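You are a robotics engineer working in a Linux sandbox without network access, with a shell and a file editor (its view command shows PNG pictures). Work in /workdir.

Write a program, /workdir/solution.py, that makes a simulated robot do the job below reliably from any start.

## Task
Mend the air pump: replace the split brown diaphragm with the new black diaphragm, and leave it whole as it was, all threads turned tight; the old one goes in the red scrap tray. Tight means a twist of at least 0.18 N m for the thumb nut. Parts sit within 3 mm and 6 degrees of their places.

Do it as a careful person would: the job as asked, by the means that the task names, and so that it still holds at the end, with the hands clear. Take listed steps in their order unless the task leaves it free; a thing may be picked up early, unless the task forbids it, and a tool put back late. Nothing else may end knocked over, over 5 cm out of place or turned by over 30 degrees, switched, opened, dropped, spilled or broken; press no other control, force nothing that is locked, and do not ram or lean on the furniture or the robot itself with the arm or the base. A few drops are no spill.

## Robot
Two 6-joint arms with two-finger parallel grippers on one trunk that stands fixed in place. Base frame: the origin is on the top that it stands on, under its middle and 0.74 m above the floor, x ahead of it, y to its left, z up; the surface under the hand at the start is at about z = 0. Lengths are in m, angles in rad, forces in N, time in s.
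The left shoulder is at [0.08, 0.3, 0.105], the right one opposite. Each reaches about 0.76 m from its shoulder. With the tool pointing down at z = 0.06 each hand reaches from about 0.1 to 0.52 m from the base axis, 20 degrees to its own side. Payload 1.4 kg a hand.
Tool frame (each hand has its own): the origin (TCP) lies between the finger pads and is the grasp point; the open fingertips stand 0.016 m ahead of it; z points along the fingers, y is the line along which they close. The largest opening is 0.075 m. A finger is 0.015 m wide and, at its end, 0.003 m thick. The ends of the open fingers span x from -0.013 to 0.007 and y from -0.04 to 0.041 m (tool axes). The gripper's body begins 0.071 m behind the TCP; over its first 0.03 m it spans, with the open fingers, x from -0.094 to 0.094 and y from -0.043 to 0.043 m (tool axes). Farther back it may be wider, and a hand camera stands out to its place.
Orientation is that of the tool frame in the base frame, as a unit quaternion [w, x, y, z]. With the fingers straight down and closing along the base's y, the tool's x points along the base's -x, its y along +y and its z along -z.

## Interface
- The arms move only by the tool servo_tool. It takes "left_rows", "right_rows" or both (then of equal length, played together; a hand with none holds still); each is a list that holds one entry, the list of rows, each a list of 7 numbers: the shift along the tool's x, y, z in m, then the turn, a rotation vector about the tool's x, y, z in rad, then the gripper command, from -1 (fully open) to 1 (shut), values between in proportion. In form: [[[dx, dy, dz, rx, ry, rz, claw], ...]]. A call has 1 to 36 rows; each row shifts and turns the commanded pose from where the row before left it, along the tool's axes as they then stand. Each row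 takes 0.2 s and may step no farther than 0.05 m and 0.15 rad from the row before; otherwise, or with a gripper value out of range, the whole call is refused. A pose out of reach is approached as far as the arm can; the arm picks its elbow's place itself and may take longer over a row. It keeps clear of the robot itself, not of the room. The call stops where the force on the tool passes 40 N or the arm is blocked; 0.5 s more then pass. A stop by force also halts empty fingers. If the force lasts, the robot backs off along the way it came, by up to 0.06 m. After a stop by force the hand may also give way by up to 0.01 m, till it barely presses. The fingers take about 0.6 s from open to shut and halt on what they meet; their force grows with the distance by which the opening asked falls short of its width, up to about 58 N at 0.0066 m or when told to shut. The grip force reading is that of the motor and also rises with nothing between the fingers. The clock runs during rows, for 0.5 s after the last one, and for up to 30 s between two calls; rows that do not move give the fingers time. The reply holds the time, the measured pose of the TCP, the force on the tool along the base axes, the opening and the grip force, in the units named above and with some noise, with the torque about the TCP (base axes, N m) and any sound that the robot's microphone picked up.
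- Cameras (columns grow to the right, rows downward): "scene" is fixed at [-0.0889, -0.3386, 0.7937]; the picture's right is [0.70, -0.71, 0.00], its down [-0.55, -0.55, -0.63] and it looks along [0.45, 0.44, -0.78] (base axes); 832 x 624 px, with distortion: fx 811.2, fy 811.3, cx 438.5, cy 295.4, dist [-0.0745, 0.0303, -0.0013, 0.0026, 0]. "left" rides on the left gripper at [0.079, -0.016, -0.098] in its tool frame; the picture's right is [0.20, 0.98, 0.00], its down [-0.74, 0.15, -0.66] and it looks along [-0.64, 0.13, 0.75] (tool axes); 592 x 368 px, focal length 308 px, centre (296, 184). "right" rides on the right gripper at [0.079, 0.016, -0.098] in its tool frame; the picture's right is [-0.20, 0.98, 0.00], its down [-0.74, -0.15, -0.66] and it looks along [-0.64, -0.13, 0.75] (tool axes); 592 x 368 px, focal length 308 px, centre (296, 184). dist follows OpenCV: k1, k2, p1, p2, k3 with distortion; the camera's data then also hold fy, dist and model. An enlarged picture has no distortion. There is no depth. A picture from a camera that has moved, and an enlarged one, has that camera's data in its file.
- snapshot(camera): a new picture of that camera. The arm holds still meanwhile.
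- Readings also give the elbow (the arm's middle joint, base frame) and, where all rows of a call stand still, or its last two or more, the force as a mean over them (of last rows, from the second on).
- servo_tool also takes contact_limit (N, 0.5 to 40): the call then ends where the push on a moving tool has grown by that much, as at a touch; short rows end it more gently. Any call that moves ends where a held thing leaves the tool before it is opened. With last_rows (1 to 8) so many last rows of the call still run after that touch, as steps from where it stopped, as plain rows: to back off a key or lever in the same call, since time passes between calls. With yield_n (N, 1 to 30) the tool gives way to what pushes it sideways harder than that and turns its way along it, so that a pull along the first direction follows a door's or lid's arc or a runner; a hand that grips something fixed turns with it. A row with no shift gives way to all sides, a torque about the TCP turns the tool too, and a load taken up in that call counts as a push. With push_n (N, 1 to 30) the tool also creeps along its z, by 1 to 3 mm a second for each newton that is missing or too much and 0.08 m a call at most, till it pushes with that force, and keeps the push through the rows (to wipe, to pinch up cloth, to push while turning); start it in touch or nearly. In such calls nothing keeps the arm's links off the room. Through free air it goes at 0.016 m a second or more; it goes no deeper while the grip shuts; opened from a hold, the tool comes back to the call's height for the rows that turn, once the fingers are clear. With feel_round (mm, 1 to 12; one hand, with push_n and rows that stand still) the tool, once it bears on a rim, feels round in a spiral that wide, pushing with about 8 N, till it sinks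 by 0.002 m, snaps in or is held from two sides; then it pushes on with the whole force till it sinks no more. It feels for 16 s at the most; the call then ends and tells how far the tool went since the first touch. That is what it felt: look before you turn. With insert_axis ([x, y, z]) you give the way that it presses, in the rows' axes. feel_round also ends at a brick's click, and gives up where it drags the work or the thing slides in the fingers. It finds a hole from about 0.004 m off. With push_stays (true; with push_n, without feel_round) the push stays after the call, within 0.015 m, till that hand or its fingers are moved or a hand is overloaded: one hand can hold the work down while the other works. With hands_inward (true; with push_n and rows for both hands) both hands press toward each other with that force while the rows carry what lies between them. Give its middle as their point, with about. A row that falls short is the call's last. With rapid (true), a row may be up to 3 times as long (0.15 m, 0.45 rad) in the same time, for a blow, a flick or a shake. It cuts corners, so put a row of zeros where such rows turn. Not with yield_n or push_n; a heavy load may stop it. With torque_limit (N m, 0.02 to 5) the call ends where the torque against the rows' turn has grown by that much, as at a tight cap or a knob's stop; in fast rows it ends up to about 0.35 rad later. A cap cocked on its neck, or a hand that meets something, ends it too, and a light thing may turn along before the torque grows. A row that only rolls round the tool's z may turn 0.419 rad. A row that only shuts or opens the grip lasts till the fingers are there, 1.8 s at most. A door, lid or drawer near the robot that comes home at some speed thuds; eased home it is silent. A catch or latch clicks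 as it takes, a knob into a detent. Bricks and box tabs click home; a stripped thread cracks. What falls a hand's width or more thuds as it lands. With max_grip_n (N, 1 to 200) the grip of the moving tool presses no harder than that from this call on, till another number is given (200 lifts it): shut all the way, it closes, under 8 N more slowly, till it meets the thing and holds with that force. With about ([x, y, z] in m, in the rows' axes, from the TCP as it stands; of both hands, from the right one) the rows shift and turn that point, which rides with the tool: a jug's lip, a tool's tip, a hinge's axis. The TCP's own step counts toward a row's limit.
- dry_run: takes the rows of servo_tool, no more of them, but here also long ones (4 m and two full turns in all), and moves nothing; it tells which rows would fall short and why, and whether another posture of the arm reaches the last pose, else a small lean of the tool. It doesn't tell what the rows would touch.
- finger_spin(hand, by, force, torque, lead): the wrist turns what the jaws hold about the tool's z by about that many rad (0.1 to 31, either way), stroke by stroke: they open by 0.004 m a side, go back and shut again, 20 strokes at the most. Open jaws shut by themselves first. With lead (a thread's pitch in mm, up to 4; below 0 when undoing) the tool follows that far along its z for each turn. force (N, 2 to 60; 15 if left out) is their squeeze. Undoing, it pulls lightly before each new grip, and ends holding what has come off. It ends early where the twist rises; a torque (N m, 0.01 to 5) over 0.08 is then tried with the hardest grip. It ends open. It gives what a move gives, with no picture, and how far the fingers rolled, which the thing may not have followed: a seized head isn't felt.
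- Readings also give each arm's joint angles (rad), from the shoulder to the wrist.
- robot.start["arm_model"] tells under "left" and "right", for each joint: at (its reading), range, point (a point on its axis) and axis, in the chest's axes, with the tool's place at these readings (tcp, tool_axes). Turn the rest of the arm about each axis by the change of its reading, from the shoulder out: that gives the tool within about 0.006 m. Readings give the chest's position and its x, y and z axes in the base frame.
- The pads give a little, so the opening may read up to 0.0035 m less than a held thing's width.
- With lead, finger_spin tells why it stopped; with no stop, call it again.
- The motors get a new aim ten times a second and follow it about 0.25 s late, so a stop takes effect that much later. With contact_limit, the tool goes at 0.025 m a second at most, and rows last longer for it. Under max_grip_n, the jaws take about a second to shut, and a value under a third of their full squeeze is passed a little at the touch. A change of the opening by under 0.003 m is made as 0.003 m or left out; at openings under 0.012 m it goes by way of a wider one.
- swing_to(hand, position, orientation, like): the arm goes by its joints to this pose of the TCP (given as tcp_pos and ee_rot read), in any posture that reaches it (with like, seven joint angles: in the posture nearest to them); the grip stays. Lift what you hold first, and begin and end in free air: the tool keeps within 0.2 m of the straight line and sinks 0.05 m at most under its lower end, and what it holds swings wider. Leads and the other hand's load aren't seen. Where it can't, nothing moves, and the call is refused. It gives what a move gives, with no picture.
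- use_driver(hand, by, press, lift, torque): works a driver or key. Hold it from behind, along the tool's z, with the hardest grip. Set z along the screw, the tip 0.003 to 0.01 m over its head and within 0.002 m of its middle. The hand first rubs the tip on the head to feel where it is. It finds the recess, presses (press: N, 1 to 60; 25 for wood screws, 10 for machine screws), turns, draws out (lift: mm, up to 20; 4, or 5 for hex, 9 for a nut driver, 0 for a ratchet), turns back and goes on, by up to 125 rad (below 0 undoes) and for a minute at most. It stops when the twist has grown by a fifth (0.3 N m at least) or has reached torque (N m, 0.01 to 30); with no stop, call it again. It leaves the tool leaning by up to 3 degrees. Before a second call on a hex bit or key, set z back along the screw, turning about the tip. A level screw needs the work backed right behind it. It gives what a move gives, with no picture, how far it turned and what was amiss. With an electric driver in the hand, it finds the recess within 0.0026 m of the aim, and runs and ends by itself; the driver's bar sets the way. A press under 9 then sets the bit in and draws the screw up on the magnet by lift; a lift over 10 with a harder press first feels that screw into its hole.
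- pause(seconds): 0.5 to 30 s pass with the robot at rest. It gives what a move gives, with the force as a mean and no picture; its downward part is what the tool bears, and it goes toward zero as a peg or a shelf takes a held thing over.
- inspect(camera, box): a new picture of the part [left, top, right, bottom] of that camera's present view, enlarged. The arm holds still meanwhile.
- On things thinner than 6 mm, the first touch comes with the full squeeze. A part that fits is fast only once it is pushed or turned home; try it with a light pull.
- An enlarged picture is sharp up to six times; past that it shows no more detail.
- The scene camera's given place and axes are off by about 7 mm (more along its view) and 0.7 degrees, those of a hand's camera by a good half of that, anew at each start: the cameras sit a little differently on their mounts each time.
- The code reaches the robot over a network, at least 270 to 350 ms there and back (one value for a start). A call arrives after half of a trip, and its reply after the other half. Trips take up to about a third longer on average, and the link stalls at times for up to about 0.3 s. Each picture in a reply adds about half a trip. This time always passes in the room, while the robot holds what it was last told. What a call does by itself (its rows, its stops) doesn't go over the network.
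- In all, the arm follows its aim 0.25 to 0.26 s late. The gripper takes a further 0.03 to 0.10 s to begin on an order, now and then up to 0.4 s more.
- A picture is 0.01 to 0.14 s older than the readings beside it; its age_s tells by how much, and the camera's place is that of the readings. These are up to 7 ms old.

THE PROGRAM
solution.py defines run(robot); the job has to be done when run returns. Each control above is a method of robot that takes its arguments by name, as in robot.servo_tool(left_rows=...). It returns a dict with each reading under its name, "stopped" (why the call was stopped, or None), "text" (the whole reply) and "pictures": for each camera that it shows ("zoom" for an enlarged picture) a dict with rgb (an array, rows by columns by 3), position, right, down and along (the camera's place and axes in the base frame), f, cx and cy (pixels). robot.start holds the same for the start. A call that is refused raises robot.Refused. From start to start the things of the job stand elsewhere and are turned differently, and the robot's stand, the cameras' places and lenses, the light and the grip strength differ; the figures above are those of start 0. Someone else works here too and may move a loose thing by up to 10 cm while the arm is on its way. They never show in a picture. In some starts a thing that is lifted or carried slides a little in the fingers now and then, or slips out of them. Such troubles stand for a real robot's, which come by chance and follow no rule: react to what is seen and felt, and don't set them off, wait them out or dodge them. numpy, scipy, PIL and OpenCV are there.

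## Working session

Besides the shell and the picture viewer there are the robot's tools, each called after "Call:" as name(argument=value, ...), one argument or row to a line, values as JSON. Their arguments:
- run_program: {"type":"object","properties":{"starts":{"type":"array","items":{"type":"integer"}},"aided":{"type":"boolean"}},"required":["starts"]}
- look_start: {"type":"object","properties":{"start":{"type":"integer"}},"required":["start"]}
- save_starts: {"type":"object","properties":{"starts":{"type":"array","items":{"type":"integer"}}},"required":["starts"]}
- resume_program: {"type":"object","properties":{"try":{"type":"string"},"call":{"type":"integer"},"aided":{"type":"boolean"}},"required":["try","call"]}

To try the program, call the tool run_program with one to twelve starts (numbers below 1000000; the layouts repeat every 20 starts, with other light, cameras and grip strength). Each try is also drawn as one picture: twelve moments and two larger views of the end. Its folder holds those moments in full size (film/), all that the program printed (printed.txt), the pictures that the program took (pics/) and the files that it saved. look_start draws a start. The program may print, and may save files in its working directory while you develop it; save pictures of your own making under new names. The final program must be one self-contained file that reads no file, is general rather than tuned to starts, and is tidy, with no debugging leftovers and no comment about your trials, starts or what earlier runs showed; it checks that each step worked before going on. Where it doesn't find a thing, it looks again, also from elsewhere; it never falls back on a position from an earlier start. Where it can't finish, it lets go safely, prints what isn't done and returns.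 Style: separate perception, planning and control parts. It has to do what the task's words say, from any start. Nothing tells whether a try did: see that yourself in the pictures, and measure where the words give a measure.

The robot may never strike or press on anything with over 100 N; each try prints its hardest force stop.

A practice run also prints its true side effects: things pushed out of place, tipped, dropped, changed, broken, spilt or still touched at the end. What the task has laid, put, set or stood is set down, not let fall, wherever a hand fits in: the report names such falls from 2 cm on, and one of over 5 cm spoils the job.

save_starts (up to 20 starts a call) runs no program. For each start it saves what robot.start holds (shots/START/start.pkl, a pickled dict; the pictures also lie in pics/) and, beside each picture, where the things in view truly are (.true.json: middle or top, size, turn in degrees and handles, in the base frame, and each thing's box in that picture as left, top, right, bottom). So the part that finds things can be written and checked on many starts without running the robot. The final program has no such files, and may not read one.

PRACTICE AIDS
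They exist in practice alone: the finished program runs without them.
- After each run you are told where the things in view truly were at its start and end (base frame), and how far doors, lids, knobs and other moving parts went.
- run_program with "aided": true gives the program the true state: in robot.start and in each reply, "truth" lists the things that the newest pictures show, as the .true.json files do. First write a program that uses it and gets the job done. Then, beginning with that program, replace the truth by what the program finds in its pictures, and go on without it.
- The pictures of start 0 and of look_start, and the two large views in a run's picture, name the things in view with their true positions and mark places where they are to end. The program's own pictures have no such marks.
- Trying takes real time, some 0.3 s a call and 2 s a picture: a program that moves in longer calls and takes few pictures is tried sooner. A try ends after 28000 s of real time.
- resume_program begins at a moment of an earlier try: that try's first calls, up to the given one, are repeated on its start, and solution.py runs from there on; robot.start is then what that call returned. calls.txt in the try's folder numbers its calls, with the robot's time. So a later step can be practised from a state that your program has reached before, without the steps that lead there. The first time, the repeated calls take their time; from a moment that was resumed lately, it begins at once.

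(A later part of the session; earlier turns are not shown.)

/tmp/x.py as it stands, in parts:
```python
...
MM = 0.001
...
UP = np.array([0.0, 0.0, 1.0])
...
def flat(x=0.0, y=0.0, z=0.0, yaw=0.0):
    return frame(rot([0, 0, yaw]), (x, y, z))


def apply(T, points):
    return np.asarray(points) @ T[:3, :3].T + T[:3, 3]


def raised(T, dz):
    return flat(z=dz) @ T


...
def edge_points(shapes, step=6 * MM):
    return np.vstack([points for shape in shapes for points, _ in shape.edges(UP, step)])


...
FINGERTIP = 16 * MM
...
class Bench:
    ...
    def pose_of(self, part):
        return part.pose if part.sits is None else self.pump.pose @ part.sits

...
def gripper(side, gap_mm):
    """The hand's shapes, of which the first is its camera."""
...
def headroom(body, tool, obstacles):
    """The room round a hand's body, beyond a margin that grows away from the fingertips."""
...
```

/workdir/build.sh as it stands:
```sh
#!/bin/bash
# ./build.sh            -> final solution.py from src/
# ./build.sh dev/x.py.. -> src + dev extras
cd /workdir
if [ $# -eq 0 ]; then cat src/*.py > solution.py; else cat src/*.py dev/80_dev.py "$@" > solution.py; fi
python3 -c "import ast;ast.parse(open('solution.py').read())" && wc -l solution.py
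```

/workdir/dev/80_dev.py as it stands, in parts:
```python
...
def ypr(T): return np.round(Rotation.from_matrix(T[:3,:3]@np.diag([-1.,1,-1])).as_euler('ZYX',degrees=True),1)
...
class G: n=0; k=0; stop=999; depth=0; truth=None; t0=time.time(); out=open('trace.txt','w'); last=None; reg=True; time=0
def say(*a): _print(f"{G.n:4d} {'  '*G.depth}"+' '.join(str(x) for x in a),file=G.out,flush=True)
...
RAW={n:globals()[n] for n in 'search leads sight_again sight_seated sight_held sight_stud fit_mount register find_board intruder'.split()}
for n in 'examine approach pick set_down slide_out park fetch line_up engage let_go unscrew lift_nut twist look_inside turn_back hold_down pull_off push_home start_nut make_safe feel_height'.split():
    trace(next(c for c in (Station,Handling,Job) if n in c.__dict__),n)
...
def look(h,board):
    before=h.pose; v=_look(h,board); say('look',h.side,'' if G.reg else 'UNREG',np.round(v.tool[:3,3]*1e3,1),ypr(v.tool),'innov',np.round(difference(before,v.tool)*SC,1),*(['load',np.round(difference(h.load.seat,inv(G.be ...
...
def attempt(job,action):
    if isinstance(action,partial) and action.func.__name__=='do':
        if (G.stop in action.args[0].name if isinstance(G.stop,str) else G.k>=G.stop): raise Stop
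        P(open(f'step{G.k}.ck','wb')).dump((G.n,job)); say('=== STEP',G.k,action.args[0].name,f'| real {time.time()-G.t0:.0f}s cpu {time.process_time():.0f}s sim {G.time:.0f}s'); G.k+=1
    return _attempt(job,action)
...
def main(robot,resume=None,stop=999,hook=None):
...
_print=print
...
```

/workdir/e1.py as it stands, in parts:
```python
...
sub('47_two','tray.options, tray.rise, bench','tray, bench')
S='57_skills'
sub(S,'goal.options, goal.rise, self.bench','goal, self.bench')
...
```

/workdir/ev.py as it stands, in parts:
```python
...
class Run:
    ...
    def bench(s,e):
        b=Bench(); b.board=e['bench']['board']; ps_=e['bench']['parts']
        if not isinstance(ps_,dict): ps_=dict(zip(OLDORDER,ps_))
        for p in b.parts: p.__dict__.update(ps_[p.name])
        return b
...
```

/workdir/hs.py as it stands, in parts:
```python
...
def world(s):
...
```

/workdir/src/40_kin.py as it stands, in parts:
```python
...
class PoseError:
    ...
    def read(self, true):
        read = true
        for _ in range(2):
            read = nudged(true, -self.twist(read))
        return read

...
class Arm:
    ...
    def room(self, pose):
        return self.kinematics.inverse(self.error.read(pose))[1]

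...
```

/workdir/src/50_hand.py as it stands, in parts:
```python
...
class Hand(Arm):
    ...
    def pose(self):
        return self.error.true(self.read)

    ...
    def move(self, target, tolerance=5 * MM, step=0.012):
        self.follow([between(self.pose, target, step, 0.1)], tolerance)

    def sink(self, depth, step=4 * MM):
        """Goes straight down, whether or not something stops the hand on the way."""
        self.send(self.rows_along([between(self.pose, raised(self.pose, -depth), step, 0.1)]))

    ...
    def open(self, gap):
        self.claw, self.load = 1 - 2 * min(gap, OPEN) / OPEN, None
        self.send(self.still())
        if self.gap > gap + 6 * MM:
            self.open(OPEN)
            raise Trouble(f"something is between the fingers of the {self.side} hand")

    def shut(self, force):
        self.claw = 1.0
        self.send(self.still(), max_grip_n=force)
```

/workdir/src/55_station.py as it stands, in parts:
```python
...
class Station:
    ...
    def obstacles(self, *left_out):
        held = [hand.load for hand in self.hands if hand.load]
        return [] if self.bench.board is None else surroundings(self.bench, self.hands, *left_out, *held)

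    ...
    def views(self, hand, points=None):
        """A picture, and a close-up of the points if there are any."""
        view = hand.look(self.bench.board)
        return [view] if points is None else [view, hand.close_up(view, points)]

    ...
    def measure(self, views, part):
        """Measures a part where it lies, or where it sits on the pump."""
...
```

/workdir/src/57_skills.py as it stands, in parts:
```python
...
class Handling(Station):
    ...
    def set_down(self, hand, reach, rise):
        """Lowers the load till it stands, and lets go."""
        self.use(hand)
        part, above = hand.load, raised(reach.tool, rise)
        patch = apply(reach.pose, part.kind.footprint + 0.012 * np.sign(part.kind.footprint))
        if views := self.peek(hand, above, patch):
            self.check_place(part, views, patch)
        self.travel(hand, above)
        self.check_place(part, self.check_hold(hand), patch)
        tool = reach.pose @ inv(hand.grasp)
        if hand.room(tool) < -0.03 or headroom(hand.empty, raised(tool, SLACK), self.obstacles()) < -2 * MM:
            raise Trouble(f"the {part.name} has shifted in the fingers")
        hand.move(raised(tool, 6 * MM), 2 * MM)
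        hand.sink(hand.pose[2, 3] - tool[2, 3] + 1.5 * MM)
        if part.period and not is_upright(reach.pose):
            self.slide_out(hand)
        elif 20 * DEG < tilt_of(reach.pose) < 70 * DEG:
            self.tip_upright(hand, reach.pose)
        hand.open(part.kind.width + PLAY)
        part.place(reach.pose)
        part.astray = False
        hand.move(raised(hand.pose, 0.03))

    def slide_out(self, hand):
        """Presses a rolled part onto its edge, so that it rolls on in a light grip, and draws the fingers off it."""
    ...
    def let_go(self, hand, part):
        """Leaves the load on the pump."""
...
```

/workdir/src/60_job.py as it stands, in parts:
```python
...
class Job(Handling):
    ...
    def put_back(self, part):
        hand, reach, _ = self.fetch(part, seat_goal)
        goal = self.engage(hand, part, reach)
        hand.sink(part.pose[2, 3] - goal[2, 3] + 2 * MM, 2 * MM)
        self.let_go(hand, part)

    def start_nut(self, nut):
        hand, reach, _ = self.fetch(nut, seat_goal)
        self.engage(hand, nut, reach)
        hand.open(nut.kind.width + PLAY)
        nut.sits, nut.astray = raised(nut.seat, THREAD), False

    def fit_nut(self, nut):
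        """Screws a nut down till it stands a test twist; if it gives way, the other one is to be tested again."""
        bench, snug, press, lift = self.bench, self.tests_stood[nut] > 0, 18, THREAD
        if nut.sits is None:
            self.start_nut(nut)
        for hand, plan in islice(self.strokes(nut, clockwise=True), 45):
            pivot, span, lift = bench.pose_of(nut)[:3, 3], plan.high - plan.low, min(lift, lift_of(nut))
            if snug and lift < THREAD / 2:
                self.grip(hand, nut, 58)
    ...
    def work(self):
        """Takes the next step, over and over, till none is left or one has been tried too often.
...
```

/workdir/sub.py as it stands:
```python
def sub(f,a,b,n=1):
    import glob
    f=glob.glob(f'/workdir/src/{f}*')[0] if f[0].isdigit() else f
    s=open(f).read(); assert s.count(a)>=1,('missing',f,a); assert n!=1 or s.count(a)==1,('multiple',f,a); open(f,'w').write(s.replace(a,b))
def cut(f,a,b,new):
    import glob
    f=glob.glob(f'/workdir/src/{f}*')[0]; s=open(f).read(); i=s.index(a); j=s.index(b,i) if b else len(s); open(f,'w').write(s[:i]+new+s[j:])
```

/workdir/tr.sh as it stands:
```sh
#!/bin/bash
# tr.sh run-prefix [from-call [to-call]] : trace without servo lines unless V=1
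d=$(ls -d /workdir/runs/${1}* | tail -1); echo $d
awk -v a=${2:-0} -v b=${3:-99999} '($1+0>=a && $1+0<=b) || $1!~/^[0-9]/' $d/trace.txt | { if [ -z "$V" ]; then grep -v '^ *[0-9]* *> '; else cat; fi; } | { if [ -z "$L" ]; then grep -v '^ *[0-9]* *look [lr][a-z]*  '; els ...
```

```bash
cd /workdir; sed -n 1,62p src/30_parts.py; for r in 076_start158 072_start135 054_start57; do n=$(grep 'let_go .* lever' runs/$r/trace.txt | tail -1 | awk '{print $1}'); V=1 L=1 ./tr.sh $r $((n-12)) $((n+6)) | grep -v confirm | cut -c1-150; done
```

```text
# ======================================================================================
# Perception: the parts, in millimetres, each with its origin under its middle
# ======================================================================================

BLACK = (-5.0, -0.95), (-0.15, 0.15), (-0.16, 0.22)
BLUE = (-3.0, -0.15), (-0.5, -0.08), (0.05, 0.45)
BRASS = (-2.6, 0.3), (0.05, 0.55), (-2.5, -0.55)
BROWN = (-3.0, -0.1), (0.19, 0.8), (-0.65, -0.03)
RED = (-2.4, 0.2), (0.45, 2.0), (-0.3, 0.25)
TAN = (-3.0, -0.3), (0.13, 0.48), (-0.62, -0.2)

BLOCK = [Box((-77.5, -27.7, 0), (77.5, 27.7, 21))]
STUDS = [Cylinder(x, 3, 22, 66) for x in (-66, 66)] + [Cylinder(x, 2, 67) for x in (-66, 66)]
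STUD = [Cylinder(0, 3, 1, 8), Cylinder(0, 2, 9)]
WORKS = [Cylinder(-44, 6, 22, 38), Cylinder(-44, 2.7, 38, 48), Box((22, -19, 22), (52, 19, 30)),
         Box((27, -10, 30), (47, 10, 34))]
BOSS = [Cylinder(-12, 10.5, 22, 29.5), Cylinder(-12, 9.1, 31)]
CUP = [Cylinder(0, 13.9, 0, 12), Cylinder(0, 10.5, 0), Cylinder(0, 2.5, 14, 25), Cylinder(0, 1.5, 26)]
BAR = [Box((-50, -9, 0), (30, 9, 8)), Cylinder(-41, 3.3, 8), Cylinder(-9, 3.3, 8)]
MAGNET = [Box((30, -9, 0), (50, 9, 9))]
HOOD = [Box((-77.7, -27.9, 0), (77.7, 27.9, 35.6)), Cylinder(-66, 3.7, 36), Cylinder(66, 3.7, 36)]
HOLLOW = [Box((-74.7, -24.9, 0), (74.7, 24.9, 30))]
KNOB = [Cylinder(0, 7.5, 0, 5), Cylinder(0, 12.4, 5, 16), Cylinder(0, 3.1, 16)]
WALL = [Box((41.5, -44, 0), (44, 44, 21), sharp=False), Wire(np.array([[(44, -34, 21), (44, 34, 21)]]) * MM)]
DISH = sum((placed(WALL, flat(yaw=k * np.pi / 2)) for k in range(4)), [Box((-42, -42, 0), (42, 42, 4), sharp=False)])


@dataclass(eq=False)
class Kind:
    """How a part looks and how it is handled."""
    patches: dict  # its shapes by colour; the first colour is the one that is searched for
    period: float  # the turn after which it looks the same again; 0 if it is round
    tilts: tuple = (0,)  # at which it may lie
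    pinch: tuple = (0, 0, 0)  # the point between the pads
    width: float = 0
    grip: float = 0
    entry: float = 0  # the height over its seat at which its holes meet their pins
    rise: float = 0  # the height over its seat at which it is clear of the pump
    slants: tuple = (0,)  # the pitches, in degrees, at which it may be propped on something
    spares: tuple = ()  # other points, as x and z in millimetres, at which it can be pinched where room is short
    tipping: float = 0  # the tilt from which a round part still settles on its base
    fallen: float = 0  # the tilt at which it comes to lie otherwise

    @cached_property
    def footprint(self):
        return np.unique(edge_points(sum(self.patches.values(), []), 0.012).round(3) * [1, 1, 0], axis=0)


NUT = Kind({BRASS: KNOB}, 0, (0, 46 * DEG, 90 * DEG, np.pi), (0, 0, 10.5 * MM), 25 * MM, 30, 9 * MM, 22 * MM,
           spares=((0, 4), (0, 7)), tipping=28 * DEG, fallen=90 * DEG)
COVER = Kind({BROWN: HOOD}, np.pi, (0, 90 * DEG), (0, 0, 18 * MM), 56 * MM, 20, 12 * MM, 54 * MM, (0, 18, -18),
             ((0, 31), (30, 24), (-30, 24)))
LEVER = Kind({BLACK: MAGNET, None: BAR}, 2 * np.pi, (0,), (15 * MM, 0, 4 * MM), 18 * MM, 20, 11 * MM, 35 * MM,
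             (0, 14, -14, 30, -30), ((-2, 4), (36, 4), (-22, 4)))
NEW = Kind({BLACK: CUP}, 0, (0, 28 * DEG, 90 * DEG, 131 * DEG), (0, 0, 6 * MM), 28 * MM, 15, 9 * MM, 35 * MM,
           spares=((0, 2), (0, -1)), tipping=64 * DEG, fallen=131 * DEG)
OLD = replace(NEW, patches={TAN: CUP})
TRAY = Kind({RED: DISH}, np.pi / 2)
CHASSIS = Kind({BLUE: BLOCK}, 2 * np.pi)

/workdir/runs/076_start158
 441 > l 5r [262.6 65.7 57.4] F [-1.6 1.6 -1.] Mz 0.04 gap 17.4 
 442 look left [252.4 70.9 55.5] [-91. -0.1 -0.] innov [-1.4 -1.1 1. 0. 0. -0.2] load [46.3 -108.8 -8.8]
 442 held lever gap17.4 [14.7 -0. 17.3] L0.44 S0.77 n111 [0.1 -0.2 0.4 0.3] | slip L0.45 S0.80 n115 [0.2 -0.3 0.1 1.]
 442 reach_for left -> reach c0.5 (363.5,126.8,47.0) y-92.7 t0.0 tool[-92.2 -0.5 0.1] 
 442 engage left lever reach c0.5 (363.5,126.8,47.0) y-92.7 t0.0 tool[-92.2 -0.5 0.1]
 442 line_up left lever reach c0.5 (363.5,126.8,47.0) y-92.7 t0.0 tool[-92.2 -0.5 0.1]
 443 > l 10r [370.6 106.3 101.1] F [-4.4 2.3 -2.3] Mz 0.04 gap 17.4 
 444 look left [361.9 108.7 100.1] [-92.9 -0.7 0.1] innov [-0.6 -1.9 -0.4 -0.3 -0.2 -0.2] load [3.5 -0.8 35.3]
 445 held lever gap17.4 [14.7 -0. 17.3] L0.69 S0.61 n185 [-0.2 -0.5 0.4 0.5] | slip L0.70 S0.62 n190 [-0.3 -0.5 0.6 0.9]
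 446 > l 3r [371.5 109. 89.8] F [-4.4 2.5 -1.4] Mz 0.05 gap 17.4 
 447 look left [362.3 112.1 87.7] [-92.8 -0.8 0.3] innov [-0.4 -0.3 -1.2 0.1 -0.2 0.1] load [0.1 -0.4 22.9]
 448 held lever gap17.4 [14.7 -0. 17.3] L0.75 S0.58 n178 [-0. 0.2 0.1 0.6] | slip L0.75 S0.56 n174 [0.1 0.2 -0.3 1.3]
 448 = -> (-3.0,0.0,38.0) y-0.0 t0.0 [1.4s]
 449 > l 11r [371.4 109. 78.2] F [-4.9 2.7 -1.1] Mz 0.0 gap 17.4 
 450 look left [363. 112.7 78.4] [-92.9 -0.7 0.2] innov [0. -0.1 0.9 -0.1 0. -0.] load [-0.6 0.7 13.9]
 451 > l 10r [371.6 108.7 73.1] F [1. -2.2 1.] Mz -0.03 gap 17.4 
 452 look left [362.7 112.1 72.3] [-92.9 -1. -0.1] innov [-0.5 0. 0. 0. 0.1 -0.] load [0.1 0.3 7.8]
 452 = -> (363.4,126.8,47.0) y-93.0 t0.0 [2.0s]
 453 > l 5r [370.3 108.5 65.3] F [1. -1.2 2.1] Mz 0.04 gap 17.4 
 453 let_go left lever
 454 > l 1r [370.3 108.6 65.7] F [-0.2 1.3 0.1] Mz 0.02 gap 34.5 
 455 > l 3r [370.1 108.8 89.7] F [-1.9 0.7 -1.1] Mz 0.01 gap 34.5 
 456 > l 1r [370.9 109.1 96.2] F [-0.2 0.8 -0.7] Mz 0.0 gap 34.5 
 457 look left [362.5 112.5 95.7] [-92.9 -1.1 0.2] innov [-0.4 -0.8 0. -0.1 0. -0.1]
 458 seated lever L0.99 S0.80 n323 [-0.4 -0.5 0.3 0.3 7.3 0.1]
 458 === STEP 12 fit the cover | real 1078s cpu 106s sim 904s
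 458 fetch cover
 459 > dry every row is in reach
 459 plan cover -> transfer left c1.1 reach c0.6 (476.4,264.0,9.0) y89.2 t0.0 tool[-90.8 -6. -0.] 
 459 pick cover transfer left c1.1 reach c0.6 (476.4,264.0,9.0) y89.2 t0.0 tool[-90.8 -6. -0.]
 459 approach left cover (476.4,264.9,36.0) y89.2 t174.0
/workdir/runs/072_start135
 463 look left [201.8 149.1 52.1] [-90.3 0.4 -0.] innov [-0.4 -0.7 -0.4 0.1 -0.2 0.] load [-98.9 -110.4 -10.8]
 463 held lever gap17.4 [13.8 0. 16.] L0.74 S0.85 n120 [-0.1 -0.4 0.8 0.6] | slip L0.77 S0.83 n118 [-0.2 -0.3 0.9 1.4]
 463 reach_for left -> reach c0.0 (274.6,33.9,47.0) y-108.7 t0.0 tool[-108.6 -0.5 -0.1] 
 463 engage left lever reach c0.0 (274.6,33.9,47.0) y-108.7 t0.0 tool[-108.6 -0.5 -0.1]
 463 line_up left lever reach c0.0 (274.6,33.9,47.0) y-108.7 t0.0 tool[-108.6 -0.5 -0.1]
 464 > l 13r [276.7 6.7 107.3] F [-0.3 -0.3 1.1] Mz 0.01 gap 17.4 
 465 > l 1r [275.8 6.8 101.4] F [-1.1 1.8 -0.5] Mz 0.01 gap 17.4 
 466 look left [270.3 21.8 98.] [-108.5 -0.5 -0.4] innov [0.2 0.4 0.2 -0.2 0.1 0.2] load [-1. -0.7 34.3]
 467 held lever gap17.4 [13.8 0. 16.] L0.58 S0.81 n248 [-0.2 -0.4 0.3 1.] | slip L0.64 S0.81 n248 [-0.2 -0.3 0.9 3.]
 468 > l 3r [276.9 5.1 90.3] F [0.3 0.5 -0.2] Mz 0.01 gap 17.4 
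 469 look left [271.1 20.3 86.8] [-108.5 -0.8 0.] innov [-0.5 -0.2 -0.2 -0. 0.1 -0.1] load [0.7 0.3 23.7]
 470 held lever gap17.4 [13.8 0. 16.] L0.52 S0.86 n260 [-0.1 -0.3 0.8 1.6] | slip L0.61 S0.79 n243 [-0.1 -0.1 2. 5.5]
 470 = -> (-3.0,0.0,38.0) y-0.0 t0.0 [1.4s]
 471 > l 11r [276.2 5.1 79.6] F [-0.4 -0.9 0.9] Mz 0.01 gap 17.4 
 472 look left [269.8 19.8 76.3] [-108.9 -1.4 -0.3] innov [-0.8 -0.6 -0.1 0.1 0. -0.2] load [1.7 -0.7 12.5]
 473 > l 10r [276.9 6.3 73.9] F [-0.3 -0.6 0.] Mz 0.01 gap 17.4 
 474 look left [270.5 21.1 70.6] [-108.9 -1.4 -0.3] innov [-0.1 -0.1 0.2 -0. 0. 0.] load [0.2 -0.4 6.9]
 474 = -> (275.2,34.2,47.0) y-108.7 t0.0 [2.0s]
 475 > l 5r [276.8 5.9 68.8] F [0.1 -1.5 2.8] Mz 0.02 gap 17.4 
 475 let_go left lever
 476 > l 1r [275.9 6.2 66.] F [-0.6 -0.5 0.6] Mz -0.02 gap 34.3 
 477 > l 3r [276.4 7.4 90.8] F [1. -0.7 -0.9] Mz 0.03 gap 34.3 
 478 > l 1r [276.1 5.5 97.5] F [3.6 -5.1 1.8] Mz -0.06 gap 34.3 
 479 look left [270.2 20.8 94.] [-108.8 -1.7 0.] innov [0.6 0.7 -0.2 0. -0.1 0.1]
 480 seated lever L0.99 S0.83 n334 [-0.5 0. 0.9 0.4 7.4 -0.5]
 480 === STEP 12 fit the cover | real 1234s cpu 141s sim 959s
 480 fetch cover
 481 > dry every row is in reach
 481 plan cover -> transfer left c0.1 reach c0.0 (392.7,133.3,9.0) y89.5 t0.0 tool[-90.5 0. -0.] 
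 481 pick cover transfer left c0.1 reach c0.0 (392.7,133.3,9.0) y89.5 t0.0 tool[-90.5 0. -0.]
 481 approach left cover (392.7,133.3,36.0) y89.5 t180.0
/workdir/runs/054_start57
 434 look right [416.5 -234.4 58.2] [90. 0.1 -0.2] innov [0.3 1. 0.4 -0.2 -0.1 -0.] load [103. 90.9 -6.9]
 434 held lever gap17.4 [14.5 -0. 18.1] L0.89 S0.82 n125 [0.4 -0.2 0.8 0.] | slip L0.87 S0.82 n126 [1. -0. -0.5 0.7]
 434 reach_for right -> reach c0.0 (293.8,-187.5,47.0) y-68.0 t0.0 tool[-68.2 0.1 0.1] 
 434 engage right lever reach c0.0 (293.8,-187.5,47.0) y-68.0 t0.0 tool[-68.2 0.1 0.1]
 434 line_up right lever reach c0.0 (293.8,-187.5,47.0) y-68.0 t0.0 tool[-68.2 0.1 0.1]
 435 > r 33r [318.5 -201. 99.3] F [0.3 0.6 0.7] Mz 0.0 gap 17.4 
 436 look right [298.1 -200.7 102.3] [-67.5 -0.2 0.4] innov [-0.3 1.6 0.4 -0. -0.1 0.2] load [-1. -1.2 36.3]
 437 held lever gap17.4 [14.5 -0. 18.1] L0.64 S0.81 n276 [0.6 0.1 0.5 0.4] | slip L0.70 S0.82 n277 [1. 0.2 -0.4 2.9]
 438 > r 3r [320.1 -199.5 86.9] F [-1. -1.2 0.] Mz 0.05 gap 17.4 
 439 > r 1r [319.6 -200.3 85.2] F [-0.5 0.2 2.5] Mz -0.08 gap 17.4 
 440 look right [299.3 -200.2 88.2] [-68.3 -0.2 0.6] innov [-0.1 1.4 0.1 0.1 -0.1 -0.] load [-1.3 0.6 22.6]
 441 held lever gap17.4 [14.5 -0. 18.1] L0.71 S0.82 n284 [0.7 0. 0.4 0.4] | slip L0.72 S0.81 n279 [1.1 0.1 -0.1 3.5]
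 441 = -> (-3.0,0.0,38.0) y0.0 t0.0 [1.0s]
 442 > r 10r [319.3 -201.1 76.3] F [0.2 -0.7 0.] Mz 0.0 gap 17.4 
 443 look right [299.3 -201.8 79.] [-68.2 -0.6 0.3] innov [0.2 0.6 -0.2 0.1 0. -0.1] load [0.3 -0.3 13.5]
 444 > r 6r [319.4 -200.6 70.1] F [0.1 0.6 1.] Mz 0.01 gap 17.4 
 445 look right [299.3 -201.3 72.9] [-68.3 -0.6 0.4] innov [-0.1 1.3 0. 0.1 -0. -0.] load [-0.1 -0. 7.4]
 445 = -> (293.8,-187.3,47.0) y-68.0 t0.0 [1.4s]
 446 > r 5r [319.9 -201.2 63.1] F [1.9 0.5 4.3] Mz -0.03 gap 17.4 
 446 let_go right lever
 447 > r 1r [320.5 -200.6 62.2] F [0.9 0.2 0.8] Mz 0.0 gap 33.6 
 448 > r 3r [319.5 -200.6 87.7] F [0.1 0.5 -1.3] Mz -0.02 gap 33.6 
 449 look right [299.8 -201.1 90.1] [-68.2 -0.5 0.2] innov [0.2 1.2 -0.1 0. -0.1 0.1]
 450 seated lever L0.99 S0.79 n359 [-0.3 0.4 1.2 -0.5 6.8 -0.2]
 450 === STEP 12 fit the cover | real 895s cpu 72s sim 799s
 450 fetch cover
 451 > dry every row is in reach
 451 plan cover -> transfer right c0.0 reach c0.0 (274.4,-11.5,9.0) y30.0 t0.0 tool[30. 0. 0.] 
 451 pick cover transfer right c0.0 reach c0.0 (274.4,-11.5,9.0) y30.0 t0.0 tool[30. 0. 0.]
 451 approach right cover (274.4,-11.5,38.0) y-150.0 t180.0
 452 > r 1r [320.5 -200.7 89.1] F [-0.9 0.6 -0.8] Mz -0.01 gap 71.4 
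```

```bash
cd /workdir && cat > /tmp/ed5.py <<'EOF'
import sys; sys.path.insert(0,'/workdir')
from sub import *
sub('57_skills','''        hand.move(raised(hand.pose, 0.03))
        self.measure(self.views(hand, apply(self.bench.pose_of(part), edge_points(part.shapes))), part)
''','''        self.check_seat(hand, part)

    def check_seat(self, hand, part):
        """Lifts the hand off a part on the pump, and looks how that sits."""
        hand.move(raised(hand.pose, 0.03))
        self.measure(self.views(hand, apply(self.bench.pose_of(part), edge_points(part.shapes))), part)
''')
sub('60_job','''        self.let_go(hand, part)

    def start_nut''','''        self.let_go(hand, part)
        if part is self.bench.lever:
            self.settle(hand, part)

    def settle(self, hand, lever):
        """Presses the shut fingertips on the lever between its two pins, on which it may hang askew."""
        spot = apply(self.bench.pump.pose @ lever.seat, np.array([-25, 0, 8]) * MM)
        tool = flat(*spot - apply(hand.pose, UP * FINGERTIP)) @ hand.pose
        hand.shut(10)
        hand.move(raised(tool, 0.02), 2 * MM)
        hand.look(self.bench.board)
        hand.move(raised(tool, 6 * MM), 1.5 * MM)
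        hand.sink(12 * MM, 2 * MM)
        self.check_seat(hand, lever)

    def start_nut''')
EOF
python3 /tmp/ed5.py; ./build.sh; python3 lint.py; sed -i "s/turn_back hold_down/turn_back settle hold_down/" dev/80_dev.py
cat > dev/r.py <<'EOF'
def tr(tag):
    T={x['name']:x for x in G.truth or []}; a=T.get('magnet arm'); c=T.get('air pump chassis')
    say('### truth',tag,a and (a['centre'],a.get('tilt'),a['yaw']),c and (c['centre'],c['yaw']))
def hk(job):
    job.heading=None; h=job.current; job.views(h); tr('before')
    job.settle(h,job.bench.lever); tr('after')
    h.robot.pause(seconds=3); job.views(h); tr('later')
    for k in range(5):
        job.attempt(partial(job.park,job.bench.lever))
        s=job.settle; job.settle=lambda hand,lever:(tr('let go'),s(hand,lever),tr('settled'))
        job.attempt(partial(job.put_back,job.bench.lever)); del job.settle
def run(robot): main(robot,resume='/workdir/runs/076_start158/step12.ck',stop=0,hook=hk)
EOF
./build.sh dev/r.py
cat > t176.py <<'EOF'
import sys; A=sys.argv[1:]
src=open('/workdir/hs.py').read().split("if sys.argv[0].endswith")[0]
exec(src)
class Done(Exception): pass
for s in map(int,A):
    sim,job=world(s)
    def st(hand,lever):
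        b=job.bench; spot=apply(b.pump.pose@lever.seat,np.array([-25,0,8])*MM); tool=flat(*spot-apply(hand.pose,UP*FINGERTIP))@hand.pose
        _print(s,hand.side,ypr(tool),'room',round(hand.room(tool),2),round(hand.room(raised(tool,.03)),2),'head',round(headroom(gripper(hand.side,0),raised(tool,4*MM),job.obstacles(lever))*1e3,1),flush=True); raise Done
    job.settle=st
    try: job.work()
    except Done: pass
EOF
(python3 t176.py 0 1 2 3 4 5 6 7 8 9 > /tmp/a.txt 2>&1 & python3 t176.py 10 11 12 13 14 15 16 17 18 19 > /tmp/b.txt 2>&1; wait); cat /tmp/a.txt /tmp/b.txt | paste - - | cut -c1-150
```

```text
2793 solution.py
unused globals []
unused attrs []
unknown attrs []
lines 2793 over 120: 0
2930 solution.py
0 right [ 70 -12   0] room 0.21 0.06 head 7.0	1 left [-58   0   0] room 0.3 0.19 head 6.6
2 left [-98   0   0] room 0.27 0.16 head 6.6	3 left [-70   0   0] room 0.31 0.19 head 6.6
4 left [-105    0    0] room 0.29 0.17 head 6.6	5 left [-33   0   0] room 0.28 0.16 head 6.6
6 left [-89  -6   0] room 0.32 0.2 head 6.9	7 left [-84 -12   0] room 0.36 0.24 head 6.8
8 left [-83  -6   0] room 0.31 0.19 head 6.9	9 left [71  0  0] room 0.28 0.16 head 6.5
10 left [-94   0   0] room 0.31 0.2 head 6.6	11 right [118   0   0] room 0.34 0.22 head 6.5
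12 right [-61   0   0] room 0.34 0.22 head 6.6	13 left [-112    0    0] room 0.34 0.22 head 6.6
14 left [-94   0   0] room 0.34 0.22 head 6.6	15 left [-108    0    0] room 0.28 0.17 head 6.6
16 left [-136    0    0] room 0.31 0.19 head 6.6	17 right [-67   0   0] room 0.35 0.23 head 6.6
18 left [-91   0   0] room 0.28 0.16 head 6.6	19 right [-32   0   0] room 0.35 0.23 head 6.6
```

Call:
resume_program(
  try="076_start158",
  call=458,
  aided=true,
)

```text
start 158: the program ran to its end; ended at 1364 s after 324 calls; force stops 0; side effects: none; picture: runs/078_start158/film.png
truly, at the start (base frame, m): air pump chassis middle [0.367, 0.12, 0.043], turned -91.0 degrees; air pump cover middle [0.367, 0.12, 0.049], turned -91.0 degrees; new black diaphragm middle [0.292, 0.271, 0.022], turned -94.0 degrees; thumb nut middle [0.369, 0.186, 0.075], turned -91.0 degrees; thumb nut middle [0.365, 0.054, 0.075], turned -91.0 degrees; orange towel middle [0.439, 0.519, 0.022], its own corners [[0.529, 0.53, 0.003], [0.446, 0.619, 0.003], [0.355, 0.63, 0.022], [0.358, 0.391, 0.005]], 30% lying open; grey project board middle [0.37, 0.051, 0.005], turned -90.0 degrees; red scrap tray middle [0.257, -0.089, 0.02], turned 66.0 degrees; air pump leaflet middle [0.639, -0.001, 0.133], turned -89.0 degrees; cream laundry basket middle [0.59, -0.685, 0.045], turned 90.0 degrees
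truly, at the end (base frame, m): air pump chassis middle [0.368, 0.119, 0.043], turned -92.0 degrees; magnet arm middle [0.368, 0.122, 0.052], turned -91.0 degrees; air pump cover middle [0.479, 0.26, 0.027], turned -90.0 degrees; new black diaphragm middle [0.368, 0.131, 0.044], turned 142.0 degrees; thumb nut middle [0.258, 0.2, 0.017], turned 4.0 degrees; thumb nut middle [0.368, 0.289, 0.017], turned -9.0 degrees; split brown diaphragm middle [0.257, -0.09, 0.026], turned 20.0 degrees; scrap top [0.257, -0.088, 0.013], turned 66.0 degrees; orange towel middle [0.439, 0.519, 0.022], its own corners [[0.529, 0.53, 0.003], [0.446, 0.619, 0.003], [0.355, 0.63, 0.022], [0.358, 0.391, 0.005]], 30% lying open; folded teal t-shirt middle [0.179, -0.719, 0.029], turned -89.0 degrees; folded teal t-shirt middle [0.196, -0.714, 0.009], turned -91.0 degrees; red scrap tray middle [0.257, -0.088, 0.02], turned 66.0 degrees
```

```bash
cd /workdir && ls runs | tail -5 && grep '###\|!!!\|CRASH' runs/078_start158/trace.txt | head -40
```

```text
076_start159
077_start27
077_start39
077_start52
078_start158
 459 ### truth before ([0.368, 0.122, 0.052], 4, -92.0) ([0.368, 0.119, 0.043], -92.0)
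 471 ### truth after ([0.368, 0.122, 0.052], 4, -92.0) ([0.368, 0.119, 0.043], -92.0)
 473 ### truth later ([0.368, 0.122, 0.052], 4, -92.0) ([0.368, 0.119, 0.043], -92.0)
 524 ### truth let go ([0.368, 0.122, 0.052], 2, -92.0) ([0.368, 0.119, 0.043], -92.0)
 534 ### truth settled ([0.368, 0.122, 0.052], 2, -91.0) ([0.368, 0.119, 0.043], -92.0)
 588 ### truth let go ([0.369, 0.122, 0.052], 4, -92.0) ([0.368, 0.119, 0.043], -92.0)
 597 ### truth settled ([0.369, 0.122, 0.052], 4, -91.0) ([0.368, 0.119, 0.043], -92.0)
 654 ### truth let go ([0.369, 0.122, 0.052], 4, -92.0) ([0.368, 0.119, 0.043], -92.0)
 665 ### truth settled ([0.369, 0.122, 0.052], 4, -91.0) ([0.368, 0.119, 0.043], -92.0)
 712 ### truth let go ([0.367, 0.122, 0.052], 5, -92.0) ([0.368, 0.119, 0.043], -92.0)
 721 ### truth settled ([0.368, 0.122, 0.052], 5, -92.0) ([0.368, 0.119, 0.043], -92.0)
 770 ### truth let go ([0.368, 0.122, 0.052], 4, -92.0) ([0.368, 0.119, 0.043], -92.0)
 781 ### truth settled ([0.368, 0.122, 0.052], 4, -91.0) ([0.368, 0.119, 0.043], -92.0)
```

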